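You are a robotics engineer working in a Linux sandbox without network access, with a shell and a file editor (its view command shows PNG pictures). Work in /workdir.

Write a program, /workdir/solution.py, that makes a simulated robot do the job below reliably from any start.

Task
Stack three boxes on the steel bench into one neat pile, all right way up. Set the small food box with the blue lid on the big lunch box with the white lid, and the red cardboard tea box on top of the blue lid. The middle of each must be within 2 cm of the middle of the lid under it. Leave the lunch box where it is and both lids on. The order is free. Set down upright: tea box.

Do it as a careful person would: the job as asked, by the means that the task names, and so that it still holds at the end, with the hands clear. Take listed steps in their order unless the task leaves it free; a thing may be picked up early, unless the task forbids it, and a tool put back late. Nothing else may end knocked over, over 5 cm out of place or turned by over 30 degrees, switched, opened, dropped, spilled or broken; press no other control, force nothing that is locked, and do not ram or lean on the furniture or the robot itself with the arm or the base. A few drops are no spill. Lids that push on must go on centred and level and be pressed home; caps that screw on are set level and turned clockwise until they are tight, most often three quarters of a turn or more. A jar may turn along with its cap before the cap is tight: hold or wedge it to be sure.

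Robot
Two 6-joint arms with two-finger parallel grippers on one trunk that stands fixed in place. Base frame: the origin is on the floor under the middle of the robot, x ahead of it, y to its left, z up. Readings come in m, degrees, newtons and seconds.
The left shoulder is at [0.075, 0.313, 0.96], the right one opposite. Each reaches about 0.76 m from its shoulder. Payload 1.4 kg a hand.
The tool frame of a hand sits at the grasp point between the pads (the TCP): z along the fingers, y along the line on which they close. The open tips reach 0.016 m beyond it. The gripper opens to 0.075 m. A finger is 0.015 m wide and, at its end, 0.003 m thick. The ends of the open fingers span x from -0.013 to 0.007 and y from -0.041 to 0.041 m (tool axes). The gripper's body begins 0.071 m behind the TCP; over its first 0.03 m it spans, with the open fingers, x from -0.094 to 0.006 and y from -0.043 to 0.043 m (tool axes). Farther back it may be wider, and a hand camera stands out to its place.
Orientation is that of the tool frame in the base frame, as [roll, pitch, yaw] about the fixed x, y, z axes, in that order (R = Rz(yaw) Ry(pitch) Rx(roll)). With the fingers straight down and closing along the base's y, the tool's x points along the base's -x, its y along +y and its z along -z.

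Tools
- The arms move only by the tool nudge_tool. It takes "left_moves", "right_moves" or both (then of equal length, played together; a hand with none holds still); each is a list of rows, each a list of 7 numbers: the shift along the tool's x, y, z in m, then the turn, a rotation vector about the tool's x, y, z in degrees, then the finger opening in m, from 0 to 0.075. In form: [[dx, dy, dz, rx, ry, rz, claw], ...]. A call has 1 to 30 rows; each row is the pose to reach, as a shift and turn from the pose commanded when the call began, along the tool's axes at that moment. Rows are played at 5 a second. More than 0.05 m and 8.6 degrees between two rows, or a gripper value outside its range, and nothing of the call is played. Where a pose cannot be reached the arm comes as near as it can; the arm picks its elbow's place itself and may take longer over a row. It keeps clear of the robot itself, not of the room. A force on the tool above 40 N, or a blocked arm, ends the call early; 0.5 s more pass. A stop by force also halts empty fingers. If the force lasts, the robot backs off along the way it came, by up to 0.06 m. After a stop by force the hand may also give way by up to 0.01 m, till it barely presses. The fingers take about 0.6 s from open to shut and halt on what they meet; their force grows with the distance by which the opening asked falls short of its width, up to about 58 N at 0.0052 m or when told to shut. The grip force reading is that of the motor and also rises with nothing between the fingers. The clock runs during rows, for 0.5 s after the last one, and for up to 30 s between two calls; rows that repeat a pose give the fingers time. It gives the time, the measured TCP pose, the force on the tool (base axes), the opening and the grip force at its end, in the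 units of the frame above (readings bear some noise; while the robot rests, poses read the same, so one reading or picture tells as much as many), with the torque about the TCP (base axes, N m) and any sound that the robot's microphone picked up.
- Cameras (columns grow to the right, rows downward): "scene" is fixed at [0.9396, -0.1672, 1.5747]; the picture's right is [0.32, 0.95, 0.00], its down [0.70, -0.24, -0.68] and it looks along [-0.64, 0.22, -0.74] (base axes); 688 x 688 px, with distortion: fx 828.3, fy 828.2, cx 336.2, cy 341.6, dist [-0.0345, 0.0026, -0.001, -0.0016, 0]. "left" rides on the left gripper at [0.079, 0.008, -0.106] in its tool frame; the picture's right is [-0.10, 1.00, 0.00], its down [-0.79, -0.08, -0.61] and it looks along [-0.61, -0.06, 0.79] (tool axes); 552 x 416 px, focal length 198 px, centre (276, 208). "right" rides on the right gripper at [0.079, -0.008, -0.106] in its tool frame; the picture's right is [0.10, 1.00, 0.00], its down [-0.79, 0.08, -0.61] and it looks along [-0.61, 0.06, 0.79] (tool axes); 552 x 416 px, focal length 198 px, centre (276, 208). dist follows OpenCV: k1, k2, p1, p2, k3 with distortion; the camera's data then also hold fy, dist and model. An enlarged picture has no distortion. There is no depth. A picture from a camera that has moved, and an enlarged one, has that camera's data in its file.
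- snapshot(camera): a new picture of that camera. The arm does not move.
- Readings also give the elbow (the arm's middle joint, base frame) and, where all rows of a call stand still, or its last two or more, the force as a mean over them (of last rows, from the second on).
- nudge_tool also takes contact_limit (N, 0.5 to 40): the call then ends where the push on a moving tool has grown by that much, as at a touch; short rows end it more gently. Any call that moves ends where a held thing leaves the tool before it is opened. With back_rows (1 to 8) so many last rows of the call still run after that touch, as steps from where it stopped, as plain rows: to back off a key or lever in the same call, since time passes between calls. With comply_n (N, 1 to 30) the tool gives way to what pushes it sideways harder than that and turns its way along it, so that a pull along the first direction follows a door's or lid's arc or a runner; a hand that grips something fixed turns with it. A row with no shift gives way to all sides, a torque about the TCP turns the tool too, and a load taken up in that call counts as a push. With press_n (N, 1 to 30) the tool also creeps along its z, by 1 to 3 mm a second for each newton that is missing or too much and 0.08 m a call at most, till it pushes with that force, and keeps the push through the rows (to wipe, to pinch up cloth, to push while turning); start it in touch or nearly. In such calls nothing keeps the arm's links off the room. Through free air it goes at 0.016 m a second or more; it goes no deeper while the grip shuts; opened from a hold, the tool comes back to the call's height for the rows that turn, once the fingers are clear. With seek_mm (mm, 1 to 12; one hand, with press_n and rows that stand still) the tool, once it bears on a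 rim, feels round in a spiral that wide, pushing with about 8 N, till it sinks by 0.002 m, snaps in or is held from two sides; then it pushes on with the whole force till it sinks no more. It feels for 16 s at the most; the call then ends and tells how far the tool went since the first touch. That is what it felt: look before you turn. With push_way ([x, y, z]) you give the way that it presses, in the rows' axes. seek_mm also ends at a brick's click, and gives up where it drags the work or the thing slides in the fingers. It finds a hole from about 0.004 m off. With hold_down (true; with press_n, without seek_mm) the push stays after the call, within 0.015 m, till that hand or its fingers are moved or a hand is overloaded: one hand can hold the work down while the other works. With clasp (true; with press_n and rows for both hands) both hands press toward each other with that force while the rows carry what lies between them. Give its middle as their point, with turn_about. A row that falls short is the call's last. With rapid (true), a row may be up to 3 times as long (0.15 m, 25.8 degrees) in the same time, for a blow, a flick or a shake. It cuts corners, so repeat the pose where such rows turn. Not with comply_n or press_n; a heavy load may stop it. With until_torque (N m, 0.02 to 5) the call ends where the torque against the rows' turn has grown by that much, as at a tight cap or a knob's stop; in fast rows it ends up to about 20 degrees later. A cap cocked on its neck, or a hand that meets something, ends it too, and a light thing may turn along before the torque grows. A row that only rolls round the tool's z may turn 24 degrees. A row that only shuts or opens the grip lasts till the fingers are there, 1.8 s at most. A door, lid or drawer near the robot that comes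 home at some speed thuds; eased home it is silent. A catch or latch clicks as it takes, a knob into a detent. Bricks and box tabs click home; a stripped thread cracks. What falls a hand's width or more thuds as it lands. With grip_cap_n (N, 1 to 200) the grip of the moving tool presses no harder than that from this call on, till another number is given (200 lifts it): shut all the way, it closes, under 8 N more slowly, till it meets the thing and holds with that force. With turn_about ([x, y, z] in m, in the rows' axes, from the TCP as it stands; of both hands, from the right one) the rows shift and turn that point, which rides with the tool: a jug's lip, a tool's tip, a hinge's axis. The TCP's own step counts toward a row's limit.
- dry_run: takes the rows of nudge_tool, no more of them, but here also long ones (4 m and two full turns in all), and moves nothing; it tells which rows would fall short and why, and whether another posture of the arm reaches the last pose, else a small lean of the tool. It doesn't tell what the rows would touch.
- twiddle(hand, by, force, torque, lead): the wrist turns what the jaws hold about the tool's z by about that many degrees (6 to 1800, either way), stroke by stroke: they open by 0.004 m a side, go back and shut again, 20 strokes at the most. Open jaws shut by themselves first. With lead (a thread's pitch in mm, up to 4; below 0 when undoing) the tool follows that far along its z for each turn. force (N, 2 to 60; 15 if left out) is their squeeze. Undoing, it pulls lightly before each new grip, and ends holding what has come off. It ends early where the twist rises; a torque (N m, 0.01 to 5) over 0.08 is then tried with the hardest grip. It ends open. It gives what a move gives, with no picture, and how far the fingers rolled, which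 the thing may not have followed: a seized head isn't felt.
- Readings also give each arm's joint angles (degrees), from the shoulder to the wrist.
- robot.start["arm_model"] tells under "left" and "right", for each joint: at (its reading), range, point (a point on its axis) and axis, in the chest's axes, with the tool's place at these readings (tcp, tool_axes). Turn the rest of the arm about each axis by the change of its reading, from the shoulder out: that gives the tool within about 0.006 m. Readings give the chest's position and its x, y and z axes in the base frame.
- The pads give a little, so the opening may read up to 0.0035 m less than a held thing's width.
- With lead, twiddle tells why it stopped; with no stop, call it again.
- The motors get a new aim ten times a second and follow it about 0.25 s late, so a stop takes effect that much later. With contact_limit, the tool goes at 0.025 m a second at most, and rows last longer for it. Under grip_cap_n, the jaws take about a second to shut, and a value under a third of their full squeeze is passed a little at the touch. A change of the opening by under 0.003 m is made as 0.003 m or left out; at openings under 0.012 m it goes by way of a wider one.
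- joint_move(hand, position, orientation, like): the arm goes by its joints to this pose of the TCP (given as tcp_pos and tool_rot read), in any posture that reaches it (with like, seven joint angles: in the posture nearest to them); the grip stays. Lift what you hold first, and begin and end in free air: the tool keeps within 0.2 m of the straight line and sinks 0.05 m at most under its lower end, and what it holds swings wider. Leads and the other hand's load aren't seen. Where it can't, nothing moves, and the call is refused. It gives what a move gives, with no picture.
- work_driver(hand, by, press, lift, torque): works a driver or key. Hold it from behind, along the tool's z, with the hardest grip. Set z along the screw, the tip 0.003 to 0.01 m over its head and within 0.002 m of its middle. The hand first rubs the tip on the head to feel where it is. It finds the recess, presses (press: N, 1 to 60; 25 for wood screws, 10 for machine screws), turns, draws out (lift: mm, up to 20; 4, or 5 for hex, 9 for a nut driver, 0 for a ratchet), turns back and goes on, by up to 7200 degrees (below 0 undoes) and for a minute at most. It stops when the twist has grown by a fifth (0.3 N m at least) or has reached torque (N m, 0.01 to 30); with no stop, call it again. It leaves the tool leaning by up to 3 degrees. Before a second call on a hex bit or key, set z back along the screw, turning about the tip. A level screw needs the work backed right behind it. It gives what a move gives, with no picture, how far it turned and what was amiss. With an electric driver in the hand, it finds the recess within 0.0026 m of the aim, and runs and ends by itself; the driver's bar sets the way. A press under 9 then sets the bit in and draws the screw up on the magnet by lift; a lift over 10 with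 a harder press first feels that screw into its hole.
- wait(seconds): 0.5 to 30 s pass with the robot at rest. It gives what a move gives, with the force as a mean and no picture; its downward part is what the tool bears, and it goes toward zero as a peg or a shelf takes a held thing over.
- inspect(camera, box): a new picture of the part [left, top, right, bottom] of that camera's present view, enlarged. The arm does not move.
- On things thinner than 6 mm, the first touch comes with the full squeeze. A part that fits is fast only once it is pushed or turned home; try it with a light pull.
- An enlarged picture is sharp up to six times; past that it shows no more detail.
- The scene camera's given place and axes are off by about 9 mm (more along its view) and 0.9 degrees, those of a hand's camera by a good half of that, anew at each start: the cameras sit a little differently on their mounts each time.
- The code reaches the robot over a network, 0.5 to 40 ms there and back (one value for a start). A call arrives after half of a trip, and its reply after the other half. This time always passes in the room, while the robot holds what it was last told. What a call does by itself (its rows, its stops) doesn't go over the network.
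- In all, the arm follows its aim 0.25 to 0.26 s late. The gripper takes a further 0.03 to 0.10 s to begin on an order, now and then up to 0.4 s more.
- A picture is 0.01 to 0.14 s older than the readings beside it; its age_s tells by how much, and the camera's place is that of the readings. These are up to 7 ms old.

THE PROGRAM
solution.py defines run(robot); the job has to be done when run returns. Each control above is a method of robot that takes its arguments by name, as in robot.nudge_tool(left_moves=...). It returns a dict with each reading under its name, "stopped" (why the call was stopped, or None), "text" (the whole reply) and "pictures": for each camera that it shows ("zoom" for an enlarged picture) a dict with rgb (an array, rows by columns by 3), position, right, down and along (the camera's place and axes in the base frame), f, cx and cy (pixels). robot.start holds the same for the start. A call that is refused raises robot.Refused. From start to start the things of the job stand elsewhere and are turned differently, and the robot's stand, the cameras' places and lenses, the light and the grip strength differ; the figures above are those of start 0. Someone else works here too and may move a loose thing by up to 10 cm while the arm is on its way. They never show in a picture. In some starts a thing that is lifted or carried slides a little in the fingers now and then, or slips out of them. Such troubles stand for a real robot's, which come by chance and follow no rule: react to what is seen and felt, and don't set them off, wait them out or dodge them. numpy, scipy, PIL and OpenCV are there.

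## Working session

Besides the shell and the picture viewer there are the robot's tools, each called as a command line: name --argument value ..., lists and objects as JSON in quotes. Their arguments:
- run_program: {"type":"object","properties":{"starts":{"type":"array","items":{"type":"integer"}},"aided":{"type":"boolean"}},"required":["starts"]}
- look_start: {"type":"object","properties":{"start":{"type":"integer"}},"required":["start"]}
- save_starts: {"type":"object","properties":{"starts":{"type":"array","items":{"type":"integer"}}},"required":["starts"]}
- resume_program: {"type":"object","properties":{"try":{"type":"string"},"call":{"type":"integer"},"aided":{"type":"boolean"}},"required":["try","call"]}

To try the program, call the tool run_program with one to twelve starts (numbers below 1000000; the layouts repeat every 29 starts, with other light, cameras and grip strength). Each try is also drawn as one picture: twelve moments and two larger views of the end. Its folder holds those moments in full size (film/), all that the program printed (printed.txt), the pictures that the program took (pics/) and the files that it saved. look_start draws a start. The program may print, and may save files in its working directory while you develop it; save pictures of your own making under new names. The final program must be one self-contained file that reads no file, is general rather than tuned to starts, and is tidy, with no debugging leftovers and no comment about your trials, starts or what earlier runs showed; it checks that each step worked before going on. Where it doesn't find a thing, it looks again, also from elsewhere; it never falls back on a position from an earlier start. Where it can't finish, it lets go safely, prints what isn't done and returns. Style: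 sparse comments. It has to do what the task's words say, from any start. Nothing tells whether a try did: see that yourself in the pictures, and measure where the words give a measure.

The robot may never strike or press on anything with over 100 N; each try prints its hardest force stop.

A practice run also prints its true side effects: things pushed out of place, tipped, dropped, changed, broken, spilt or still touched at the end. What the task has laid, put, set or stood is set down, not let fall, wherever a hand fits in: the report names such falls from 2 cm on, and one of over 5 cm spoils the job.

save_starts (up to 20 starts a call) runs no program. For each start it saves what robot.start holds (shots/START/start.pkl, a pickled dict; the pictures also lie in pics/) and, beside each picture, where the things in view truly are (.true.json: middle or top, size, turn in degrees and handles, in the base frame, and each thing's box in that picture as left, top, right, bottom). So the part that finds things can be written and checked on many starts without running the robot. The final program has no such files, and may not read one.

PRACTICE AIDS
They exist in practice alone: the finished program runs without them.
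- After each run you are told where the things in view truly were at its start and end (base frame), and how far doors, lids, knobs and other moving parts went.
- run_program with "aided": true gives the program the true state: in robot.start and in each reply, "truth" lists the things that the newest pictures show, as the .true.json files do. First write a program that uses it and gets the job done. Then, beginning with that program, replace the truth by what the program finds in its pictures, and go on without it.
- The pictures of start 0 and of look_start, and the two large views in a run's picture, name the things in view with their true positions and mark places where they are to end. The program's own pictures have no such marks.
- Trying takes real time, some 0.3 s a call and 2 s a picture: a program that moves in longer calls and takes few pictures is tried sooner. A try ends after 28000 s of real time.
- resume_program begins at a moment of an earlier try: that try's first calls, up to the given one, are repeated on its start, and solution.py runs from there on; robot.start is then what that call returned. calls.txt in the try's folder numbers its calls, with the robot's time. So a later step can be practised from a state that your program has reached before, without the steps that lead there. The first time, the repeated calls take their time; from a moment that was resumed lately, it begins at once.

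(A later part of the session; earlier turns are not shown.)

```bash
cd /workdir && cat src/head.py src/vision.py
```

```text
"""Stack the food box on the lunch box and the tea box on the food box."""
import copy
import itertools
from collections import namedtuple
from contextlib import suppress

import cv2
import numpy as np
from scipy.ndimage import gaussian_filter1d
from scipy.spatial.transform import Rotation

BENCH = 0.80
HIGH = 1.04
OPEN = 0.075
SAG = 0.018
TIP = np.array([0.0, 0.0, 0.016])
UP = np.array([0.0, 0.0, 1.0])
HANDS = ("left", "right")


def turn(degrees):
    return Rotation.from_rotvec(degrees, degrees=True).as_matrix()


def rotvec(R):
    return Rotation.from_matrix(R).as_rotvec(degrees=True)


def wrap(angle, period=180.0):
    return (angle + period / 2) % period - period / 2


class Pose:
    def __init__(self, p, R=np.eye(3)):
        self.p, self.R = np.array(p, float), np.array(R, float)

    @classmethod
    def upright(cls, x, y, z, yaw):
        return cls([x, y, z], turn([0, 0, yaw]))

    def __mul__(self, other):
        return Pose(self(other.p), self.R @ other.R)

    def __call__(self, points):
        return np.asarray(points, float) @ self.R.T + self.p

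    def inv(self):
        return Pose(-self.R.T @ self.p, self.R.T)

    def shifted(self, d):
        return Pose(self.p + d, self.R)

    def turned(self, R, about):
        return Pose(about + R @ (self.p - about), R @ self.R)

    def toward(self, other, share):
        return Pose(self.p + share * (other.p - self.p), turn(share * rotvec(other.R @ self.R.T)) @ self.R)

    @property
    def yaw(self):
        return np.degrees(np.arctan2(self.R[1, 0], self.R[0, 0]))

    @property
    def tilt(self):
        return np.degrees(np.arccos(np.clip(self.R[2, 2], -1, 1)))


ORIGIN = Pose([0, 0, 0])


def ring(half_length, half_width, radius, z, steps=6):
    points = []
    for k, (sx, sy) in enumerate([(1, 1), (-1, 1), (-1, -1), (1, -1)]):
        for a in np.radians(90 * k + np.linspace(0, 90, steps)):
            points.append([sx * (half_length - radius) + radius * np.cos(a),
                           sy * (half_width - radius) + radius * np.sin(a), z])
    return np.array(points)


class Shape:
    """The coloured skin of a thing, lofted through rings from the bottom up."""

    def __init__(self, colour, rings, capped=True, blind=None):
        self.colour, self.blind = colour, blind
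        self.points = np.vstack(rings)
        self.half = np.abs(self.points[:, :2]).max(0)
        self.height = self.points[:, 2].max()
        n = len(rings[0])
        self.faces = [[k * n + i, k * n + (i + 1) % n, (k + 1) * n + (i + 1) % n, (k + 1) * n + i]
                      for k in range(len(rings) - 1) for i in range(n)]
        if capped:
            self.faces.append(list(range(len(self.points) - n, len(self.points))))
        corners = [self.points[f] for f in self.faces]
        self.centres = np.array([c.mean(0) for c in corners])
        self.normals = np.array([np.cross(c, np.roll(c, -1, 0)).sum(0) for c in corners])
        owner = {(a, b): k for k, f in enumerate(self.faces) for a, b in zip(f, f[1:] + f[:1])}
        self.edges = np.array([(a, b, k, owner.get((b, a), -1)) for (a, b), k in owner.items()])

    def facing(self, eye):
        return ((eye - self.centres) * self.normals).sum(1) > 0

    def outline(self, eye, spacing):
        """Points and directions along the border of the faces that are seen from eye."""
        front = np.append(self.facing(eye), False)
        edges = self.edges[front[self.edges[:, 2]] & ~front[self.edges[:, 3]]]
        a, d = self.points[edges[:, 0]], self.points[edges[:, 1]] - self.points[edges[:, 0]]
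        length = np.linalg.norm(d, axis=1)
        ends = np.cumsum(length)
        s = np.arange(spacing / 2, ends[-1] if len(ends) else 0, spacing)
        k = np.searchsorted(ends, s)
        along = d[k] / length[k, None]
        points = a[k] + along * (s - ends[k] + length[k])[:, None]
        if self.colour == "white":
            # A shaded skirt leaves the edge of the bright top as the only clear one.
            low = points[:, 2] < self.height - RIM + 1e-6
            points, along = np.vstack([points, points[low] + UP * (RIM - 0.003)]), np.vstack([along, along[low]])
        shown = ~self.blind(*np.abs(points.T))
        return points[shown], along[shown]


def lid(colour, length, width, top, tab):
    a, b, r = length / 2, width / 2, CORNER
    rings = [ring(a - inset, b - inset, r - inset, top - depth)
             for inset, depth in [(0, RIM), (0, 0.004), (0.001, 0.0012), (0.004, 0)]]
    return Shape(colour, rings, blind=lambda x, y, z: (y < tab) & (x > a - 0.01) & (z < top - 0.012))


def finger(side, opening):
    rings = []
    for z, back, thick in [(-0.070, -0.094, 0.023), (-0.055, -0.094, 0.023), (-0.037, -0.052, 0.016),
                           (-0.012, -0.030, 0.007), (0.016, -0.006, 0.003)]:
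        lo, hi = sorted([side * opening / 2, side * (opening / 2 + thick)])
        rings.append(np.array([[0.006, hi, z], [back, hi, z], [back, lo, z], [0.006, lo, z]]))
    return Shape("dark", rings, blind=lambda x, y, z: z > 0.03)


def block(*spans):
    return np.array(list(itertools.product(*spans)))


def hand_parts(opening):
    """Corner points of convex pieces that make up a hand, in its tool frame."""
    parts = [finger(side, opening).points[k:k + 8] for side in (-1, 1) for k in range(0, 16, 4)]
    return parts + [block((-0.094, 0.007), (-0.052, 0.052), (-0.090, -0.060)),
                    block((-0.075, -0.012), (-0.030, 0.030), (-0.180, -0.090))]


CORNER, RIM, RECESS = 0.029, 0.017, 0.004
SHAPES = {
    "lunch box": lid("white", 0.200, 0.135, 0.070, tab=0.040),
    "food box": lid("blue", 0.170, 0.098, 0.068, tab=0.034),
    "tea box": Shape("red", [ring(0.0685, 0.031, 0.002, 0.001, 2), ring(0.0675, 0.029, 0.002, 0.051, 2),
                             ring(0.067, 0.024, 0.002, 0.077, 2)], capped=False,
                     blind=lambda x, y, z: (x > 0.06) & (y < 0.028) & (z < 0.01)),
}
LUNCH, FOOD, TEA = SHAPES
CAMERA = block((0.070, 0.102), (-0.022, 0.022), (-0.135, -0.103))
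FIXED = [1e-6] * 6
WIDE, FINE = (0.012, 0.008, 0.005, 0.003, 0.002, 0.002), (0.004, 0.003, 0.002, 0.002)
ON_PLANE = [0.03, 0.03, 1e-6, 1e-6, 1e-6, 8]
SWELL = 0.7


def ramp(v, lo, hi):
    return np.clip((v - lo) / (hi - lo), 0, 1)


def likeness(colour, rgb):
    r, g, b = rgb[..., 0], rgb[..., 1], rgb[..., 2]
    if colour == "blue":
        return ramp((b - r) / (b + r + 20), -0.03, 0.10) * ramp((b - g) / (b + g + 20), -0.02, 0.015)
    if colour == "red":
        return ramp((r - g) / (r + g + 15), 0.15, 0.40) * ramp((g - b) / (r + 15), 0.20, 0.10)
    if colour == "white":
        return ramp(g, 60, 190) * ramp((rgb.max(-1) - rgb.min(-1)) / (g + 20), 0.34, 0.20)
    return ramp(rgb.mean(-1), 150, 20)


class View:
    """A picture with the pose of its camera (x right, y down, z along the view)."""

    def __init__(self, picture):
        self.rgb = np.asarray(picture["rgb"], np.float32)
        self.f = np.array([picture["f"], picture.get("fy", picture["f"])], float)
        self.centre = np.array([picture["cx"], picture["cy"]], float) - 0.5
        self.dist = picture.get("dist")
        axes = np.column_stack([picture["right"], picture["down"], picture["along"]])
        self.pose = Pose(picture["position"], Rotation.from_matrix(axes).as_matrix())
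        self.slack, self.pivot = FIXED, None
        self.free = np.ones(self.rgb.shape[:2], np.float32)
        self.likes = {shape.colour: likeness(shape.colour, self.rgb[::2, ::2]) for shape in SHAPES.values()}

    def camera(self):
        return Body(self.pose, self.slack, pivot=self.pivot)

    def at(self, pose):
        view = copy.copy(self)
        view.pose = pose
        return view

    def project(self, points, pose=None):
        d = (pose or self.pose).inv()(points)
        uv = d[..., :2] / np.maximum(d[..., 2:], 1e-3)
        if self.dist is not None:
            k1, k2, p1, p2, _ = self.dist
            x, y = np.clip(uv[..., 0], -1, 1), np.clip(uv[..., 1], -1, 1)
            r2 = x * x + y * y
            k = k1 * r2 + k2 * r2 * r2
            uv = uv + np.stack([x * k + 2 * p1 * x * y + p2 * (r2 + 2 * x * x),
                                y * k + p1 * (r2 + 2 * y * y) + 2 * p2 * x * y], -1)
        return np.clip(uv * self.f + self.centre, -2e4, 2e4)

    def on_plane(self, pixel, z):
        ray = self.pose.R @ np.append((pixel - self.centre) / self.f, 1.0)
        return self.pose.p + ray * (z - self.pose.p[2]) / min(ray[2], -1e-3)

    def sample(self, image, pixels):
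        pixels = pixels.astype(np.float32)
        return cv2.remap(image, pixels[..., 0], pixels[..., 1], cv2.INTER_LINEAR)

    def without(self, hulls):
        view = copy.copy(self)
        view.free = self.free.copy()
        for points in hulls:
            view.hide(points)
        return view

    def hide(self, points, margin=2):
        points = points[self.pose.inv()(points)[:, 2] > 0.01]
        if len(points) > 2:
            hull = cv2.convexHull(self.project(points).astype(np.int32))
            cv2.fillConvexPoly(self.free, hull, 0.0)
            cv2.polylines(self.free, [hull], True, 0.0, 2 * margin + 1)

    def silhouette(self, shape, pose, camera=None):
        """The shape's pixels, at half the picture's size."""
        camera = camera or self.pose
        mask = np.zeros(self.free[::2, ::2].shape, np.uint8)
        if camera.inv()(pose(shape.points))[:, 2].min() < 0.02:
            return mask
        pixels = np.round(self.project(pose(shape.points), camera) * 4).astype(np.int32)
        for k in np.flatnonzero(shape.facing(pose.inv()(camera.p))):
            cv2.fillConvexPoly(mask, pixels[shape.faces[k]], 1, shift=3)
        return mask


def find_edges(view, camera, shape, pose, reach):
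    """Search for the colour's edge across the outline.

    Returns, for each point: its place, the way across, a pixel's size there, the distance to the edge,
    how clear the edge is and how well the point is in view.
    """
    local, along = shape.outline(pose.inv()(camera.p), 0.003)
    points = pose(local)
    if len(points) == 0:
        return points, points, *np.zeros((4, 0))
    pixels = view.project(points, camera)
    slopes = np.stack([view.project(points + 1e-4 * e, camera) - pixels for e in np.eye(3)], -1) / 1e-4
    tangent = np.einsum("nij,nj->ni", slopes, along @ pose.R.T)
    length = np.linalg.norm(tangent, axis=1) + 1e-9
    tangent /= length[:, None]
    normal = np.column_stack([-tangent[:, 1], tangent[:, 0]])
    gradient = np.einsum("ni,nij->nj", normal, slopes)
    scale = np.linalg.norm(gradient, axis=1) + 1e-9
    pitch = np.clip(0.0005 * scale, 0.5, 1.5)
    half = int(np.clip(reach * np.median(scale / pitch), 3, 60))
    steps = np.arange(-half - 5, half + 6)
    line = pixels[:, None] + (steps[None] * pitch[:, None])[..., None] * normal[:, None]
    rgb = sum(view.sample(view.rgb, line + k * (pitch[:, None] * tangent)[:, None]) for k in (-3, -1.5, 0, 1.5, 3)) / 5
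    free = view.sample(view.free, line) > 0.99
    like = likeness(shape.colour, rgb)
    change = np.linalg.norm(gaussian_filter1d(rgb, 1.0, axis=1, order=1), axis=2)
    i = np.arange(5, len(steps) - 5)
    inside = (like[:, i - 3] + like[:, i - 5]) / 2
    drop = inside - (like[:, i + 3] + like[:, i + 5]) / 2
    strength = change[:, i] ** 2 / (change[:, i] ** 2 + 20)
    score = strength * inside * (0.5 + 0.5 * np.clip(3 * drop, -1, 1) if shape.colour == "white" else drop)
    score *= (change[:, i] >= change[:, i - 1]) & (change[:, i] >= change[:, i + 1])
    score *= free[:, i - 5] & free[:, i] & free[:, i + 5]
    best = (score * (1 - 0.5 * (steps[i] / half) ** 2)).argmax(1)
    rows, j = np.arange(len(best)), best + 5
    lo, mid, hi = change[rows, j - 1], change[rows, j], change[rows, j + 1]
    offset = (steps[j] + np.clip(0.5 * (lo - hi) / np.minimum(lo - 2 * mid + hi, -1e-6), -0.5, 0.5)) * pitch
    seen = free[:, half + 5] * np.clip(length / scale, 0, 1)
    return points, gradient / scale[:, None], 1 / scale, offset / scale, ramp(score[rows, best], 0.04, 0.22) * seen, seen


class Body:
    """A pose that a fit may adjust, about a pivot and within a slack in x, y, z (m) and about them (degrees).

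    Pose, pivot, slack and the likeliest pose are given in the frame of the body that carries this one.
    """

    def __init__(self, pose, slack=FIXED, carrier=None, pivot=None, likeliest=None):
        self.local, self.carrier, self.likeliest = pose, carrier, likeliest or pose
        self.slack = np.array(slack) * np.repeat([1, np.pi / 180], 3)
        self.pivot = np.zeros(3) if pivot is None else self.likeliest.inv()(pivot)
        self.chain = [self] + (carrier.chain if carrier else [])

    @property
    def frame(self):
        return self.carrier.pose if self.carrier else ORIGIN

    @property
    def pose(self):
        return self.frame * self.local

    def strain(self):
        shift = self.local(self.pivot) - self.likeliest(self.pivot)
        return np.append(shift, np.radians(rotvec(self.local.R @ self.likeliest.R.T))) / self.slack

    def sway(self, points, ways):
        """How far points that ride on this body go along their ways for each slack's worth of change."""
        R = self.frame.R
        return np.hstack([ways @ R, np.cross(points - self.pose(self.pivot), ways) @ R]) * self.slack

    def adjust(self, step):
        step = step * self.slack
        self.local = self.local.turned(turn(np.degrees(step[3:])), self.local(self.pivot)).shifted(step[:3])


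def fit(sights, reaches=WIDE):
    """Adjust cameras and things to the pictures' edges; a sight is (view, camera, shape, thing).

    Returns, for each sight, how many points of the outline met an edge and how many were in view.
    """
    bodies = list(dict.fromkeys(body for _, camera, _, thing in sights for body in camera.chain + thing.chain))
    for reach in reaches:
        rows, gaps, weights, spans = [], [], [], []
        for (view, camera, shape, thing), own in zip(sights, np.eye(len(sights))):
            points, ways, pixel, gap, weight, seen = find_edges(view, camera.pose, shape, thing.pose, reach)
            sways = [((body in thing.chain) - (body in camera.chain)) * body.sway(points, ways) for body in bodies]
            # Blur and glare swell or shrink a whole outline, which must not be taken for a change of distance.
            rows.append(np.hstack(sways + [np.outer(SWELL * pixel, own)]))
            gaps.append(gap)
            weights.append(weight)
            spans.append(seen)
        J, gap, weight = np.vstack(rows), np.concatenate(gaps), np.concatenate(weights)
        strain = np.concatenate([body.strain() for body in bodies] + [np.zeros(len(sights))])
        step = np.zeros(len(strain))
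        for tolerance in reach * np.array([1.0, 0.6, 0.4, 0.3, 0.25, 0.25]):
            w = weight / (1 + ((gap - J @ step) / tolerance) ** 2) ** 2 / max(0.0015, reach / 3) ** 2
            step = np.linalg.solve(J.T @ (J * w[:, None]) + np.eye(len(step)), J.T @ (w * gap) - strain)
        for body, part in zip(bodies, step[:-len(sights)].reshape(-1, 6)):
            body.adjust(part)
    return np.array([[w @ np.exp(-(g / 0.003) ** 4), s.sum()] for g, w, s in zip(gaps, weights, spans)])


def support(counts):
    met, seen = np.reshape(counts, (-1, 2)).sum(0)
    return met / (seen + 15)


def find_lid(view, shape, base, near=None, count=3):
    """Rough upright poses of a lid, best first, from a top view of the picture."""
    cell = 0.003
    xs, ys = np.arange(0.18, 0.82, cell), np.arange(-0.70, 0.60, cell)
    if near is not None:
        xs, ys = (np.arange(c - 0.3, c + 0.3, cell) for c in near[:2])
    grid = np.stack([*np.meshgrid(xs, ys), np.full((len(ys), len(xs)), base + shape.height - 0.004)], -1)
    pixels = view.project(grid)
    rgb = view.sample(cv2.GaussianBlur(view.rgb, (0, 0), 1.0), pixels)
    free = cv2.erode((view.sample(view.free, pixels) > 0.99).astype(np.float32), np.ones((3, 3)))
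    like = likeness(shape.colour, rgb)
    gx, gy = (cv2.Sobel(rgb, cv2.CV_32F, dx, 1 - dx) / 8 for dx in (1, 0))
    size = np.sqrt((gx * gx + gy * gy).sum(2))
    edge = size / (size + 6) * free
    cos2, sin2 = (gx * gx - gy * gy).sum(2) / (size ** 2 + 1), (2 * gx * gy).sum(2) / (size ** 2 + 1)
    plain = ramp(like, 0.1, 0.6 if shape.colour == 'blue' else 1.0) * (1 - ramp(size, 10, 30)) * free
    n = int((np.hypot(*shape.half) + 0.015) / cell)
    u, v = np.meshgrid(*[np.arange(-n, n + 1) * cell] * 2)

    def mean(image, kernel):
        return cv2.filter2D(image, -1, (kernel / np.abs(kernel).sum()).astype(np.float32),
                            borderType=cv2.BORDER_CONSTANT)

    best, best_yaw = np.zeros_like(like), np.zeros_like(like)
    for yaw in range(0, 180, 6):
        d = outline_distance(np.stack([u, v], -1) @ turn([0, 0, yaw])[:2, :2], shape.half, CORNER)
        rim, core = np.exp(-(d / 0.004) ** 2), 1.0 * (d < -0.006)
        way = 2 * np.arctan2(*np.gradient(d))
        shown = mean(free, core)
        filled = mean(plain, core) / (shown + 0.05)
        border = mean(edge * cos2, rim * np.cos(way)) * np.abs(rim * np.cos(way)).sum() / rim.sum()
        border += mean(edge * sin2, rim * np.sin(way)) * np.abs(rim * np.sin(way)).sum() / rim.sum()
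        score = filled ** 2 * np.maximum(border, 0) / (mean(free, rim) + 0.25) * (shown > 0.2)
        best_yaw[score > best] = yaw
        best = np.maximum(best, score)
    if near is not None:
        best *= np.linalg.norm(grid[..., :2] - near[:2], axis=-1) < 0.18
    found, least = [], max(0.02, 0.65 * best.max())
    for _ in range(count):
        i, j = np.unravel_index(best.argmax(), best.shape)
        if best[i, j] > least:
            found.append(Pose.upright(xs[j], ys[i], base, best_yaw[i, j]))
        cv2.circle(best, (int(j), int(i)), 10, 0, -1)
    return found


def outline_distance(xy, half, radius):
    q = np.abs(xy) - (np.asarray(half) - radius)
    return np.linalg.norm(np.maximum(q, 0), axis=-1) + np.minimum(q.max(-1), 0) - radius


def find_tea(view, base):
    """Rough upright poses of the tea box at the largest red patches."""
    red = cv2.morphologyEx((likeness("red", view.rgb) * view.free > 0.6).astype(np.uint8),
                           cv2.MORPH_CLOSE, np.ones((5, 5), np.uint8))
    _, _, stats, centres = cv2.connectedComponentsWithStats(red)
    areas, found = stats[1:, cv2.CC_STAT_AREA], []
    for k in [k for k in np.argsort(-areas)[:3] if areas[k] > max(60, areas.max() / 5)]:
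        x, y, _ = view.on_plane(centres[k + 1], base + 0.045)
        if 0.15 < x < 0.85 and abs(y) < 0.75:
            found += [pose for yaw in range(0, 180, 15) for pose in around(Pose.upright(x, y, base, yaw), 0.06, 0.015)]
    return found


def around(pose, reach, step, angles=(0,)):
    steps = np.arange(-round(reach / step), round(reach / step) + 1) * step
    return [Pose(pose.p + [dx, dy, 0], turn([0, 0, angle]) @ pose.R)
            for dx in steps for dy in steps for angle in angles if np.hypot(dx, dy) <= reach + 1e-6]


def contrast(view, shape, pose):
    """How well the silhouette stands out from its surroundings in the shape's colour."""
    inside = view.silhouette(shape, pose)
    x, y, w, h = cv2.boundingRect(inside)
    window = np.s_[max(y - 6, 0):y + h + 6, max(x - 6, 0):x + w + 6]
    like, free, inside = view.likes[shape.colour][window], view.free[::2, ::2][window], inside[window]
    outside = (cv2.dilate(inside, np.ones((11, 11), np.uint8)) - inside) * free
    inside = inside * free
    return (like * inside).sum() / (inside.sum() + 50) - (like * outside).sum() / (outside.sum() + 1)


def shortlist(views, shape, poses, count):
    return sorted(poses, key=lambda pose: -sum(contrast(view, shape, pose) for view in views))[:count]


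Match = namedtuple("Match", "quality pose cameras", defaults=(0.0, None, None))


def better(favoured, other, margin=1.0):
    return other if other.quality > margin * favoured.quality else favoured


def colour_match(views, cameras, shape, pose):
    """How well the silhouettes are filled with the shape's colour and, for red, how little of it is left over."""
    area = inside = nearby = 0
    for view, camera in zip(views, cameras):
        mask, free = view.silhouette(shape, pose, camera), view.free[::2, ::2]
        like = ramp(view.likes[shape.colour], 0.1, 0.5) * free
        area, inside = area + (mask * free).sum(), inside + (mask * like).sum()
        nearby += (cv2.dilate(mask, np.ones((25, 25), np.uint8)) * like).sum()
    share = inside / (nearby + 1) if shape.colour == "red" else 1
    return ramp(inside / (area + 30), 0.2, 0.6) * ramp(share, 0.3, 0.85)


def match(views, shape, poses, reaches=WIDE):
    """The best fit of a standing thing from several first guesses."""
    best = Match()
    for guess in poses:
        cameras, thing = [view.camera() for view in views], Body(guess, ON_PLANE)
        counts = fit([(view, camera, shape, thing) for view, camera in zip(views, cameras)], reaches)
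        cameras = [camera.pose for camera in cameras]
        quality = support(counts) * colour_match(views, cameras, shape, thing.pose)
        best = better(best, Match(quality, thing.pose, cameras))
    return best
```

```bash
cd /workdir && cat src/arms.py
```

```text
class Trouble(Exception):
    pass


class Arm:
    """One arm: its kinematics, the pose it is told (aim), the pose it reads and the pose it is seen to have."""

    JOINTS = [0, 1, 3, 4, 5, 6]

    def __init__(self, robot, hand):
        self.robot, self.hand, self.side = robot, hand, 1 if hand == "left" else -1
        start = robot.start
        model = start["arm_model"][hand]
        chest = Pose(start["chest position"], np.transpose(start["chest axes"]))
        self.zero, limits, points, axes = (np.array(model[k])[self.JOINTS] for k in ("at", "range", "point", "axis"))
        self.range = limits + [2, -2]
        self.range[2, 0] = 25
        self.points, self.axes = chest(points), axes @ chest.R.T
        self.tool = chest * Pose(model["tcp"], Rotation.from_matrix(np.transpose(model["tool_axes"])).as_matrix())
        self.note(start)
        self.aim, self.claw = self.read, min(self.width, OPEN)
        self.offset, self.twist = np.zeros(3), np.eye(3)
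        self.mount = self.given_mount = self.read.inv() * View(start["pictures"][hand]).pose
        self.parked = False

    def note(self, reply):
        rpy = reply[self.hand + "_tool_rot"]
        self.read = Pose(reply[self.hand + "_tcp_pos"], Rotation.from_euler("xyz", rpy, degrees=True).as_matrix())
        self.width = reply[self.hand + "_width"]
        self.angles = np.array(reply[self.hand + "_joint angles"])[self.JOINTS]

    @property
    def pose(self):
        return self.truly(self.read)

    @pose.setter
    def pose(self, seen):
        self.offset, self.twist = seen.p - self.read.p, self.read.R.T @ seen.R

    def truly(self, reading):
        return Pose(reading.p + self.offset, reading.R @ self.twist)

    def reading(self, pose):
        """What the motors read with the tool truly at this pose."""
        return Pose(pose.p - self.offset, pose.R @ self.twist.T)

    def forward(self, angles):
        chain, points, axes = ORIGIN, [], []
        for point, axis, R in zip(self.points, self.axes, turn(self.axes * (angles - self.zero)[:, None])):
            points.append(chain(point)), axes.append(chain.R @ axis)
            chain = chain * Pose(point - R @ point, R)
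        return chain * self.tool, np.array(points), np.array(axes)

    def solve(self, pose):
        """Joint angles that bring the tool to a pose, or None."""
        goal = self.reading(pose)
        heading = -np.degrees(np.arctan2(*(goal.p - self.points[0])[1::-1]))
        angles = np.array([heading, 20, 110, 0, 90, 0], float)
        for _ in range(40):
            tool, points, axes = self.forward(angles)
            miss = np.concatenate([goal.p - tool.p, 0.2 * np.radians(rotvec(goal.R @ tool.R.T))])
            if np.linalg.norm(miss) < 0.001:
                return angles
            J = np.vstack([np.cross(axes, tool.p - points).T, 0.2 * axes.T])
            step = np.degrees(np.linalg.solve(J.T @ J + 1e-4 * np.eye(6), J.T @ miss))
            angles = np.clip(angles + step * min(1, 25 / np.abs(step).max()), *self.range.T)
        return None

    def reaches(self, *poses):
        return all(self.solve(pose) is not None for pose in poses)

    def easier(self, pose):
        """The sense of a turn about the vertical that points the fingers more nearly away from the shoulder."""
        return np.sign(np.cross(pose.R[:, 2], pose.p - self.points[0])[2])

    def first_reached(self, poses):
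        return next((pose for pose in poses if self.reaches(pose)), None)

    def eased(self, pose):
        """This pose or, if it is out of reach, one turned a little to another heading or lean."""
        angles = sorted(range(-42, 61, 6), key=lambda angle: abs(angle - 1))
        return self.first_reached(raised(pose.turned(turn(UP * angle * self.easier(pose)), pose.p), lean)
                                  for lean in (0, 12, 24) for angle in angles) or pose

    def command(self, control, aim, **arguments):
        try:
            reply = control(**arguments)
        except self.robot.Refused as refusal:
            raise Trouble(f"the {self.hand} arm can't go there ({refusal})") from None
        self.note(reply)
        stopped = reply["stopped"] or np.linalg.norm(aim.p - self.read.p) > 0.045 and "it fell short"
        self.aim, self.parked = self.read if stopped or "out of reach" in reply["text"] else aim, False
        if stopped:
            raise Trouble(f"the {self.hand} arm was stopped ({stopped})")

    def move(self, aim, claw=None, speed=0.1, rest=1, **options):
        """Take the aim along a straight line, gently at both ends."""
        change = self.aim.inv() * aim
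        claw = self.claw if claw is None else claw
        twist = rotvec(change.R)
        rows = int(np.ceil(max(np.linalg.norm(change.p) / (0.2 * speed), np.linalg.norm(twist) / 5, 1)))
        if rows + rest > 30:
            self.move(self.aim.toward(aim, 0.5), claw, speed, rest, **options)
            return self.move(aim, claw, speed, rest, **options)
        shares = [(1 - np.cos(np.pi * min(k / rows, 1))) / 2 for k in range(1, rows + rest + 1)]
        moves = [np.r_[change.p * s, twist * s, self.claw * (1 - s) + claw * s].round(5).tolist() for s in shares]
        self.claw = claw
        self.command(self.robot.nudge_tool, aim, **{self.hand + "_moves": moves}, **options)

    def shift(self, d, **options):
        self.move(self.aim.shifted(d), **options)

    def go(self, pose, tolerance=0.004, **options):
        """Move straight to a pose, then make up for the distance by which the soft joints trail."""
        if np.linalg.norm(pose.p - self.pose.p) > 0.06:
            for between in [self.pose.toward(pose, share) for share in (0.25, 0.5, 0.75)]:
                if not self.reaches(between):
                    self.move(self.reading(self.eased(between)), **options)
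        goal = self.reading(pose)
        way, lag = goal.p - self.read.p, self.aim.p - self.read.p
        lag[2] = lag[2] if abs(way[2]) < 0.002 or way[2] * lag[2] > 0 else 0.004 * np.sign(way[2])
        self.move(goal.shifted(np.clip(lag, [-0.003, -0.003, -0.018], [0.003, 0.003, 0.018])), **options)
        for _ in range(4):
            miss = goal.p - self.read.p
            if np.linalg.norm(miss) < tolerance:
                break
            lag = np.clip(self.aim.p + miss - goal.p, -0.025, 0.025)
            self.move(goal.shifted(lag), speed=0.04)

    def lower(self, z):
        """Sink in small steps toward a height at which something should bear the hand, till it stops following."""
        stalls = 0
        while self.pose.p[2] > z - 0.008 and stalls < 2 and self.read.p[2] - self.aim.p[2] < 0.025:
            before = self.pose.p[2]
            self.shift(-UP * np.clip(before - z - 0.006, 0.004, 0.02), speed=0.02)
            stalled = before - self.pose.p[2] < 0.0015
            stalls += stalled * (1 if before < z + 0.012 else 0.3)

    def rise(self, z):
        if self.pose.p[2] < z - 0.02:
            self.move(self.reading(self.eased(self.pose.shifted(UP * (z - self.pose.p[2])))))

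    def swing(self, pose):
        """Go by the joints, through free air."""
        goal, angles = self.reading(pose), self.solve(pose)
        if angles is None:
            raise Trouble(f"the {self.hand} arm can't reach")
        self.command(self.robot.joint_move, goal, hand=self.hand, position=goal.p.tolist(),
                     orientation=Rotation.from_matrix(goal.R).as_euler("xyz", degrees=True).tolist(),
                     like=np.insert(angles, 2, 0).tolist())

    def park(self):
        if not self.parked:
            self.rise(HIGH)
            self.offset[2] = 0
            self.swing(self.truly(pointing([0.20, 0.52 * self.side, HIGH], 60 * self.side, 12)))
            self.parked = True

    def outlook(self, point):
        """A pose from which the camera looks down at a point from the shoulder's side, past the fingers; or None."""
        heading = np.degrees(np.arctan2(*(point - self.points[0])[1::-1]))
        camera = np.append((point - turn(UP * heading) @ [0.29, 0, 0])[:2], BENCH + 0.33)
        tools = (pointing(camera, heading + 32 * self.side, lean) for lean in range(28, 53, 4))
        return self.first_reached(tool.shifted(-tool.R @ self.mount.p) for tool in tools)

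    def view(self):
        view = View(self.robot.snapshot(camera=self.hand)["pictures"][self.hand])
        self.read = view.pose * self.given_mount.inv()
        view.pose, view.pivot = self.pose * self.mount, self.pose.p
        return view

    def hulls(self):
        return [self.pose(part) for part in hand_parts(self.width)]

    def links(self):
        joints, cube = self.forward(self.angles)[1][1:] + self.offset, block(*[(-0.04, 0.04)] * 3)
        return [np.vstack([a + cube, b + cube]) for a, b in zip(joints, joints[1:])]

    def calibrate(self):
        """Find where the camera sits on the hand from the outline of the open fingers, against changing backgrounds."""
        brightest = 0
        for k, (x, y) in enumerate([(0.28, 0.20), (0.36, 0.16), (0.32, 0.28), (0.30, 0.10)]):
            self.swing(pointing([x, y * self.side, HIGH], -15 * self.side, 10))
            view, camera = self.view(), Body(self.given_mount, [0.005] * 3 + [0.6] * 3)
            brightest = view.rgb = np.maximum(brightest, view.rgb)
            counts = fit([(view, camera, finger(side, self.width), Body(ORIGIN)) for side in (-1, 1)])
            if k and min(map(support, counts)) > 0.4:
                self.mount = camera.pose
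                return


def pointing(position, heading, lean, roll=0):
    """A tool pose whose fingers lean from straight down toward a heading, with the camera beneath them."""
    return Pose(position, turn([0, 0, heading]) @ turn([0, -lean, 0]) @ np.diag([-1.0, 1, -1]) @ turn([0, 0, roll]))


def raised(tool, angle):
    """A tool pose with the fingers turned in their own planes, away from the camera."""
    return tool * Pose([0, 0, 0], turn([0, -angle, 0]))


def clearance(tool, opening, things):
    """The least distance of a hand from the bench and from the given things."""
    points = tool([a + (b - a) * s for part in hand_parts(opening) + [CAMERA]
                   for a, b in itertools.combinations(part, 2) for s in (0, 0.33, 0.67, 1)])
    least = points[:, 2].min() - BENCH
    for name, pose in things.items():
        local = pose.inv()(points)
        beside = outline_distance(local[:, :2], SHAPES[name].half + 0.002, 0.003 if name == TEA else CORNER)
        least = min(least, np.maximum(beside, local[:, 2] - SHAPES[name].height).min())
    return least
```

```bash
cd /workdir && cat src/job.py
```

```text
# choices: (tool pose, the box's pose in the jaws, cost); way and the tool poses are given in the box's own frame.
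Grip = namedtuple("Grip", "hand opening force widths choices way stages vantage tilts")


def rim_grips():
    """The food box is wider than the jaws, so a nearly level hand pinches the rim of a long side."""
    tip = np.array([0.006, 0.012 - SHAPES[FOOD].half[1], SHAPES[FOOD].height - RIM / 2])
    for dip, heading in itertools.product(range(12, 37, 4), (60, 52, 72, 90)):
        tool = pointing(tip, heading, 90 - dip, -90)
        flat = pointing(tip - [0, 0.003, 0], heading, 90, -90)
        yield tool.shifted(-tool.R @ TIP), flat.shifted(-flat.R @ TIP).inv(), 0


def straddle_grips():
    """The tea box narrows toward its top, so the fingers reach as far down its sides as there is room."""
    for higher, aside, lean in itertools.product((0, 0.008, 0.016, 0.023), (0, 0.003, -0.003), (50, 54, 58, 42, 34)):
        tool = pointing([-0.025, 0, 0.040 + higher], 0, lean)
        yield tool.shifted([0, aside, 0]), tool.inv(), 0.35 * higher + 0.5 * abs(aside)


def rim_vantage(box, tool):
    return box * tool.shifted([0, -0.045, 0.11])


def straddle_vantage(box, tool):
    on_pile = box.p[2] > BENCH + 0.1
    return box * (pointing([-0.14, 0, 0.11], 0, 46) if on_pile else pointing([-0.095, 0, 0.165], 0, 32))


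GRIPS = {
    FOOD: Grip(hand="left", opening=0.044, force=30, widths=(0.011, 0.026), choices=list(rim_grips()),
               way=lambda tool: np.array([0, 1.0, 0]), stages=(0.04, 0.024), vantage=rim_vantage,
               tilts=range(6, 34, 3)),
    TEA: Grip(hand="right", opening=OPEN, force=30, widths=(0.042, 0.069), choices=list(straddle_grips()),
              way=lambda tool: tool.R[:, 2], stages=(0.085, 0.056), vantage=straddle_vantage, tilts=(0, -4, 4)),
}
PILE = ((FOOD, LUNCH), (TEA, FOOD))
LEAST_QUALITY = {LUNCH: 0.35, FOOD: 0.3, TEA: 0.15}
HALF_TURN = Pose.upright(0, 0, 0, 180)
FOOT = block((-0.07, 0.07), (-0.033, 0.033), (0,))
IN_JAWS = [0.008, 0.0015, 0.008, 2.5, 8, 2.5]
SLIDES = [(0, 0, 0), (0.012, 0, 0), (-0.012, 0, 0), (0, 0.012, 0), (0, -0.012, 0), (0, 0, 12), (0, 0, -12)]
STRAYS = block(*[np.arange(-3, 4) * 0.012] * 3)
STEADY = [0.002, 0.002, 1e-6, 1e-6, 1e-6, 1]
LOOSE = [0.006, 0.006, 1e-6, 1e-6, 1e-6, 2]
SCENE_SLACK = [0.012, 0.012, 0.025, 0.9, 0.9, 0.9]
HAND_SLACK = [1e-6, 1e-6, 0.006, 3, 3, 3]
FAR_SLACK = [0.015, 0.015, 0.01, 3, 3, 3]
NEAR_SLACK = [0.003, 0.003, 0.004, 0.8, 0.8, 0.8]
HOLDING_SLACK = [0.010, 0.010, 0.006, 3, 3, 3]
HOVER = 0.022
AHEAD = np.array([0.48, 0.0, BENCH])


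def seat(name, pose):
    """Where a box stands when it is set squarely on the lid of this one."""
    return pose.shifted(UP * (SHAPES[name].height - (RECESS if name == LUNCH else 0)))


def beside(name, pose, other):
    """How far the middle of another thing lies outside the outline of this one."""
    return outline_distance(pose.inv()(other.p)[:2], SHAPES[name].half, CORNER)


def apart(a, b):
    return np.linalg.norm((a.p - b.p)[:2])


def difference(a, b):
    """How far the ends of a box lie apart in two of its poses, roughly."""
    return np.linalg.norm(a.p - b.p) + 0.0012 * abs(wrap(a.yaw - b.yaw))


def in_front(view, name, pose, things):
    """The hulls of the other things that may hide a part of this one."""
    def hides(other):
        if abs(other.p[2] - pose.p[2]) > 0.03:
            return other.p[2] > pose.p[2]
        return apart(other, view.pose) < apart(pose, view.pose)

    return [other(SHAPES[n].points) for n, other in things.items() if n != name and hides(other)]


def track(views, name, things, reach):
    """Look for a box within some reach of where it is expected, giving that place the benefit of the doubt."""
    shape, guess = SHAPES[name], things[name]
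    views = [view.without(in_front(view, name, guess, things)) for view in views]
    best = match(views, shape, around(guess, 0.012, 0.012))
    if all(view.slack is FIXED for view in views):
        best = better(match(views, shape, [guess], FINE), best, 1.2)
    if best.quality < LEAST_QUALITY[name] + 0.25:
        guesses = around(guess, reach, 0.02, (0,) if reach < 0.06 else range(-45, 46, 15))
        best = better(best, match(views, shape, shortlist(views, shape, guesses, 50 if name == LUNCH else 20)), 1.3)
    return best


def search(views, name, lids, last):
    """Look all over the pictures for a box that stands on the bench or on one of the given lids."""
    shape, best = SHAPES[name], Match()
    views = [view.without([]) for view in views]
    for view in views if name != TEA else []:
        cover = sum(likeness(colour, view.rgb) > 0.6 for colour in {"blue", "red"} - {shape.colour})
        cover = cv2.morphologyEx(cover.astype(np.uint8), cv2.MORPH_OPEN, np.ones((5, 5), np.uint8))
        view.free *= cv2.dilate(cover, np.ones((3, 3), np.uint8)) == 0
    for under in [None, *lids]:
        base = BENCH if under is None else seat(under, lids[under]).p[2]
        guesses = [seat(under, lids[under])] if under else []
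        for view in views:
            if name == TEA:
                guesses += shortlist(views, shape, find_tea(view, base), 6)
            else:
                guesses += find_lid(view, shape, base, last.p if name == LUNCH and last else None)
        for guess in guesses:
            near = [n for n, pose in lids.items() if beside(n, pose, guess) < (0 if under == n else 0.02)]
            if (near[-1] if near else None) == under:
                masked = [view.without(in_front(view, name, guess, lids)) for view in views]
                best = better(best, match(masked, shape, [guess]))
    return best


def scan(views, expected):
    """The boxes that the pictures show."""
    found = {}
    for k, name in enumerate(SHAPES):
        things = {**expected, **found}
        best = track(views, name, things, 0.04) if name in expected else Match()
        if best.quality < LEAST_QUALITY[name] + 0.2:
            lids = {n: things[n] for n in list(SHAPES)[:k] if n in things}
            best = better(best, search(views, name, lids, expected.get(name)), 1.3)
        if best.quality > LEAST_QUALITY[name]:
            found[name] = best.pose
    return found


def unhidden(view, things):
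    """For each box, the view with the others that stand in front of it masked out."""
    return {name: view.without(in_front(view, name, pose, things)) for name, pose in things.items()}


def refine(view, camera, things, reaches, anchor=None):
    """Fit a camera and the standing boxes together, of which one may be held in place.

    Returns the boxes' poses and the counts of their outlines.
    """
    slack = LOOSE if anchor in things else ON_PLANE
    bodies = {name: Body(pose, FIXED if name == anchor else slack) for name, pose in things.items()}
    counts = fit([(masked, camera, SHAPES[name], bodies[name])
                  for name, masked in unhidden(view.at(camera.pose), things).items()], reaches)
    return {name: body.pose for name, body in bodies.items()}, counts


def align(view, things, anchor, slack, span=12):
    """The pose of a hand's camera at which known boxes fit its picture best, or None; and how well the anchor fits."""
    def standing_out(guess):
        return sum(contrast(masked, SHAPES[n], things[n]) for n, masked in unhidden(view.at(guess), things).items())

    angles = itertools.product(range(-span, span + 1, 2), repeat=2)
    guesses = [view.pose * Pose([0, 0, 0], turn([a, b, 0])) for a, b in angles]
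    least, best = 0.3, (None, 0.0)
    for guess in [view.pose] + sorted(guesses, key=standing_out)[-10:]:
        camera = Body(guess, slack, pivot=view.pivot, likeliest=view.pose)
        refine(view, camera, things, WIDE[:3], anchor)
        counts = refine(view, camera, things, WIDE[2:], anchor)[1]
        if support(counts) > least:
            least, best = support(counts), (camera.pose, support(counts[list(things).index(anchor)]))
    return best


class Job:
    """The boxes' poses are kept in the scene camera's frame; each arm knows how it stands to that frame."""

    def __init__(self, robot):
        self.robot = robot
        self.arms = {hand: Arm(robot, hand) for hand in HANDS}
        self.at, self.seen = {}, {}
        self.scene = self.watcher = self.held = self.gripped = self.way_out = None

    def prepare(self):
        for arm in self.arms.values():
            arm.rise(HIGH - 0.02)
            arm.move(arm.aim, OPEN, rest=3)
        for arm in reversed(self.arms.values()):
            arm.calibrate()
            arm.park()
        view = self.look()[0]
        self.at, camera = scan([view], {}), Body(view.pose, SCENE_SLACK)
        if self.at:
            self.at = refine(view, camera, self.at, WIDE[1:])[0]
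        self.scene = camera.pose

    def other(self, arm):
        return self.arms["left" if arm.hand == "right" else "right"]

    def hand_view(self, arm):
        other = self.other(arm)
        return arm.view().without(arm.hulls() + ([] if other.parked else other.hulls() + other.links()))

    def look(self):
        """Pictures from the cameras that stand still, with the arms masked out."""
        view = View(self.robot.snapshot(camera="scene")["pictures"]["scene"])
        view.pose = self.scene or view.pose
        view = view.without([hull for arm in self.arms.values() for hull in arm.hulls() + arm.links()])
        return [view] + ([self.hand_view(self.watcher)] if self.watcher else [])

    def outlook(self, arm, aside):
        return arm.outlook((self.at[LUNCH].p if LUNCH in self.at else AHEAD) + [0, aside * arm.side, 0])

    def watch(self, arm, aside=0.0):
        """Make a hand the second steady camera, and tie it to the scene by the boxes that both see."""
        pose = self.outlook(arm, aside)
        if pose and self.watcher is arm and apart(pose, arm.pose) < 0.06:
            return
        self.watcher = None
        for each in self.arms.values():
            each.park()
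        self.notice(scan(self.look(), self.at))
        pose = self.outlook(arm, aside)
        if pose is None:
            return
        arm.swing(pose)
        arm.move(arm.aim, 0.02, rest=3)
        close = self.hand_view(arm)
        camera = self.at and align(close, self.at, min(self.at, key=list(SHAPES).index), FAR_SLACK)[0]
        if camera:
            arm.pose, self.watcher = camera * arm.mount.inv(), arm
        else:
            close.slack = HAND_SLACK
            self.notice(scan([close], self.at))
            arm.park()

    def notice(self, found):
        """Take note of the boxes that are new or have moved."""
        self.at.update({name: pose for name, pose in found.items()
                        if name not in self.at or difference(pose, self.at[name]) > 0.012})

    def survey(self):
        """Find all boxes; a missing one is looked for from elsewhere."""
        for aside, hand in itertools.product((0, 0.2, -0.08), ("right", "left")):
            with suppress(Trouble):
                self.watch(self.arms[hand], aside)
            self.seen = scan(self.look(), self.at)
            self.at.update(self.seen)
            if len(self.seen) == len(SHAPES):
                return
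        raise Trouble("no upright " + " or ".join(name for name in SHAPES if name not in self.seen) + " is to be seen")

    def follow(self, views, name):
        """Take note if the steady cameras show that a standing box has moved. Returns how well they see it."""
        best = track(views, name, self.at, 0.13)
        if best.quality > LEAST_QUALITY[name]:
            self.notice({name: best.pose})
        return best.quality

    def locate(self, arm, name):
        """Measure the hand against the boxes from above. Returns by how much the named one has moved."""
        before = self.at[name]
        self.follow(self.look(), name)
        close = self.hand_view(arm)
        camera = align(close, self.at, name, FAR_SLACK)[0] or close.pose
        arm.pose = camera * arm.mount.inv()
        if self.follow([close.at(camera)], name) < LEAST_QUALITY[name] and difference(self.at[name], before) < 0.02:
            raise Trouble(f"the {name} is not where it was")
        return difference(self.at[name], before)

    def home_in(self, arm, name):
        """Correct the hand's pose from close by, where its camera tells less about distance and heading."""
        camera, quality = align(self.hand_view(arm), self.at, name, NEAR_SLACK, span=6)
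        if quality < LEAST_QUALITY[name] + 0.1:
            raise Trouble(f"the {name} has moved")
        arm.pose = camera * arm.mount.inv()

    def check_hold(self, arm, name, under=None):
        """Measure how a box sits in the jaws and where it is, and find the lid that it is going to."""
        views, close = self.look(), arm.view()
        if not self.holds(arm, name):
            raise Trouble(f"the {name} left the fingers")
        shape, self.at[name] = SHAPES[name], arm.pose * self.held
        if under and self.follow(views, under) < LEAST_QUALITY[under] / 2:
            raise Trouble(f"the {under} is not where it was")
        jaws = close.without(arm.hulls()[-2 if name == TEA else 0:])
        standing = {n: view for n, view in unhidden(close.without(arm.hulls()), self.at).items() if n != name}
        places = shortlist(views, shape, [self.at[name].shifted(d) for d in STRAYS], 4)
        guesses = [(arm.pose, Pose([dx, 0, dz], turn([0, angle, 0])) * self.held) for dx, dz, angle in SLIDES]
        fits = []
        for tool, held in guesses + [(place * self.held.inv(), self.held) for place in places]:
            hand = Body(tool, HOLDING_SLACK, likeliest=arm.pose.shifted(-UP * arm.offset[2] / 2))
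            box, eye = Body(held, IN_JAWS, hand, TIP / 2, self.gripped), Body(arm.mount, FIXED, hand)
            counts = fit([(jaws, eye, shape, box)] + [(view, view.camera(), shape, box) for view in views]
                         + [(view, eye, SHAPES[n], Body(self.at[n], STEADY if n == under else LOOSE))
                            for n, view in standing.items()])
            fits.append((support(counts) * (1 if fits else 1.05), support(counts[1:]), hand.pose, box.local))
        quality, confirmed, hand, held = max(fits, key=lambda result: result[0])
        if under and confirmed < 0.2:
            raise Trouble(f"the {name} is not to be seen over its place")
        if quality > 0.3:
            arm.pose, self.held = hand, held
        self.at[name] = arm.pose * self.held

    def holds(self, arm, name):
        least, most = GRIPS[name].widths
        return arm.claw == 0 and least < arm.width < most

    def plan_setting(self, name, held, goal, hover=HOVER):
        """Tool poses with the box just touching its place and with it standing, as square as the arm allows.

        Also returns by how many degrees they are out of square.
        """
        grip, arm = GRIPS[name], self.arms[GRIPS[name].hand]
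        outward = goal.p - arm.points[0]
        goal = max(goal, goal * HALF_TURN, key=lambda box: (box * held.inv()).R[:2, 2] @ outward[:2])
        easier = arm.easier(goal * held.inv())
        for twist, tilt in sorted(itertools.product(range(0, 41, 5), grip.tilts), key=lambda t: t[0] + 2 * abs(t[1])):
            box = goal * Pose.upright(0, 0, 0, twist * easier)
            flat = box * held.inv()
            axis = np.cross(UP, flat.R[:, 2])
            tilted = box.turned(turn(axis * tilt / np.linalg.norm(axis)), box(UP * held.inv().p[2]))
            tool = tilted.shifted(UP * (goal.p[2] - tilted(FOOT)[:, 2].min())) * held.inv()
            stood = tool.shifted(UP * (flat.p[2] - tool.p[2]))
            if arm.reaches(tool.shifted(UP * (hover + SAG)), stood):
                return tool, stood, twist + abs(tilt)
        raise Trouble(f"the place for the {name} is out of reach")

    def plan_grip(self, name, goal):
        """The tool's pose on the box and the box's pose in the jaws, for a grip that also serves at the goal."""
        grip, arm = GRIPS[name], self.arms[GRIPS[name].hand]
        others = {n: pose for n, pose in self.at.items() if n != name}
        outward = self.at[name].p - arm.points[0]
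        least, best = np.inf, None
        for (tool, held, cost), box in itertools.product(grip.choices, (self.at[name], self.at[name] * HALF_TURN)):
            poses = [box * tool, box * tool.shifted(-grip.way(tool) * grip.stages[1])]
            if cost > least - 0.0005 or poses[0].R[:2, 2] @ outward[:2] < 0 or not arm.reaches(*poses):
                continue
            room = min(clearance(pose, grip.opening, others) for pose in poses)
            try:
                skew = self.plan_setting(name, held, goal)[2]
            except Trouble:
                continue
            cost += max(0.006 - room, 0) + 0.0003 * max(skew - 2 * grip.tilts[0], 0)
            if room > -0.010 and cost < least:
                least, best = cost, (box, tool, held)
        if best is None:
            raise Trouble(f"the hand can't get at the {name}")
        self.at[name], tool, held = best
        return tool, held

    def pick(self, name, goal):
        grip, arm = GRIPS[name], self.arms[GRIPS[name].hand]
        for _ in range(3):
            tool, held = self.plan_grip(name, goal)
            vantage = grip.vantage(self.at[name], tool)
            if arm.parked:
                arm.swing(arm.eased(vantage.shifted(UP * max(HIGH - vantage.p[2], 0))))
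            arm.go(arm.eased(vantage), 0.01, claw=grip.opening)
            if self.locate(arm, name) < 0.02:
                break
        way = grip.way(tool)
        self.way_out = -self.at[name].R @ way
        for back in grip.stages:
            arm.go(arm.eased(self.at[name] * tool.shifted(-way * back)), 0.003)
            self.home_in(arm, name)
        arm.go(self.at[name] * tool.shifted(-way * back * 0.8), 0.003)
        arm.go(self.at[name] * tool, 0.006, speed=0.03)
        arm.move(arm.aim, 0.0, rest=7, grip_cap_n=grip.force)
        if not self.holds(arm, name):
            raise Trouble(f"the fingers missed the {name}")
        self.held = self.gripped = held

    def lift(self, arm, z):
        """Raise the held box till its lowest corner is at this height."""
        low = (arm.pose * self.held)(FOOT)[:, 2].min()
        if low < z - 0.005:
            arm.go(arm.pose.shifted(UP * (z - low)), 0.008, speed=0.07)

    def carry(self, name, under, goal):
        """Bring the held box over its place, checking on both. Returns the place."""
        arm = self.arms[GRIPS[name].hand]
        clear = max(pose.p[2] + SHAPES[n].height for n, pose in self.at.items() if n not in (name, TEA)) + 0.04
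        self.lift(arm, clear)
        hover = max(clear - goal.p[2], HOVER)
        tool = self.plan_setting(name, self.held, goal, hover)[0].shifted(UP * hover)
        for _ in range(6):
            arm.go(tool, 0.004)
            self.check_hold(arm, name, under)
            goal = seat(under, self.at[under]) if under else goal
            tool = self.plan_setting(name, self.held, goal)[0].shifted(UP * HOVER)
            if apart(tool, arm.pose) < 0.005 and np.linalg.norm(rotvec(tool.R @ arm.pose.R.T)) < 6:
                break
        return goal

    def set_down(self, name, goal):
        grip, arm = GRIPS[name], self.arms[GRIPS[name].hand]
        box = arm.pose * self.held
        arm.shift((goal.p - box(UP * self.held.inv().p[2])) * [1, 1, 0] - UP * 0.005, speed=0.02)
        box = arm.pose * self.held
        arm.lower(arm.pose.p[2] - box(FOOT)[:, 2].min() + goal.p[2])
        way = box.R @ grip.way(self.held.inv())
        self.way_out = -np.append(way[:2], 0) / np.linalg.norm(way[:2])
        drop = np.clip(arm.pose.p[2] - goal.p[2] - self.held.inv().p[2], 0, 0.03)
        arm.move(arm.aim.shifted(-UP * drop), grip.opening, speed=0.012, rest=3)
        self.at[name], self.held = Pose.upright(*goal.p, box.yaw), None

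    def withdraw(self, name):
        grip, arm = GRIPS[name], self.arms[GRIPS[name].hand]
        way, self.held, self.way_out = self.way_out, None, None
        if arm.claw < grip.opening:
            arm.move(arm.aim, grip.opening, rest=3)
        if way is not None:
            start, far = arm.pose, way * (grip.stages[0] + 0.005) + UP * 0.005
            exits = [raised(start.shifted(far), 0)]
            if name == TEA:
                exits += [raised(start.shifted(d), lean) for lean in (10, 20) for d in (far, UP * 0.055)]
            clear = next((pose for pose in exits if arm.reaches(pose, pose.shifted(UP * 0.01))), exits[0])
            arm.go(start.shifted((clear.p - start.p) / 4), 0.005, speed=0.03)
            arm.go(clear, 0.02, speed=0.06)
        arm.park()

    def put_back(self, name, origin):
        """Return a box that is still in the jaws to where it stood or, failing that, lower it where it is."""
        arm = self.arms[GRIPS[name].hand]
        with suppress(Trouble):
            arm.move(arm.aim, rest=4)
            if self.holds(arm, name):
                return self.set_down(name, self.carry(name, None, origin))
        with suppress(Trouble):
            if self.holds(arm, name):
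                arm.lower(BENCH + self.held.inv().p[2])
        self.at[name] = origin

    def transfer(self, name, under, goal):
        """Set a box on the lid of another or, with no lid named, at a place on the bench."""
        arm = self.arms[GRIPS[name].hand]
        with suppress(Trouble):
            self.watch(self.other(arm))
        try:
            self.pick(name, goal)
            origin, self.way_out = self.at[name], None
            try:
                self.lift(arm, origin.p[2] + 0.02)
                self.check_hold(arm, name)
                self.set_down(name, self.carry(name, under, goal))
            except Trouble:
                self.put_back(name, origin)
                raise
        finally:
            self.withdraw(name)

    def offset(self, name, under):
        """How far a box was last seen from the middle of the lid it stands on; infinite if it stands elsewhere."""
        if name not in self.seen or under not in self.seen:
            return np.inf
        goal = seat(under, self.seen[under])
        return apart(self.seen[name], goal) if abs(self.seen[name].p[2] - goal.p[2]) < 0.01 else np.inf

    def next_move(self, tries):
        """The box to move next and the lid it goes on, if any."""
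        covered = self.offset(TEA, FOOD) < np.inf
        if self.offset(FOOD, LUNCH) > (0.018 if covered or tries[FOOD] > 2 else 0.013):
            return (TEA, None) if covered else (FOOD, LUNCH)
        if self.offset(TEA, FOOD) > (0.018 if tries[TEA] > 2 else 0.015):
            return TEA, FOOD
        return None, None

    def stack(self):
        self.prepare()
        self.survey()
        tries, tea_home = {FOOD: 0, TEA: 0}, self.at[TEA]
        for _ in range(8):
            name, under = self.next_move(tries)
            if name is None:
                return
            tries[name] += 1
            try:
                self.transfer(name, under, seat(under, self.at[under]) if under else tea_home)
            except Trouble as trouble:
                print(f"Looking again: {trouble}.")
            self.survey()


def run(robot):
    job = Job(robot)
    try:
        job.stack()
    except Trouble as trouble:
        print(f"Giving up: {trouble}.")
    for arm in job.arms.values():
        with suppress(Trouble):
            arm.park()
    for name, under in PILE:
        if job.offset(name, under) < 0.02:
            print(f"Done: the {name} stands on the {under}, {job.offset(name, under) * 1000:.0f} mm from the middle.")
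        else:
            print(f"Not done: the {name} does not stand on the middle of the {under}.")
```

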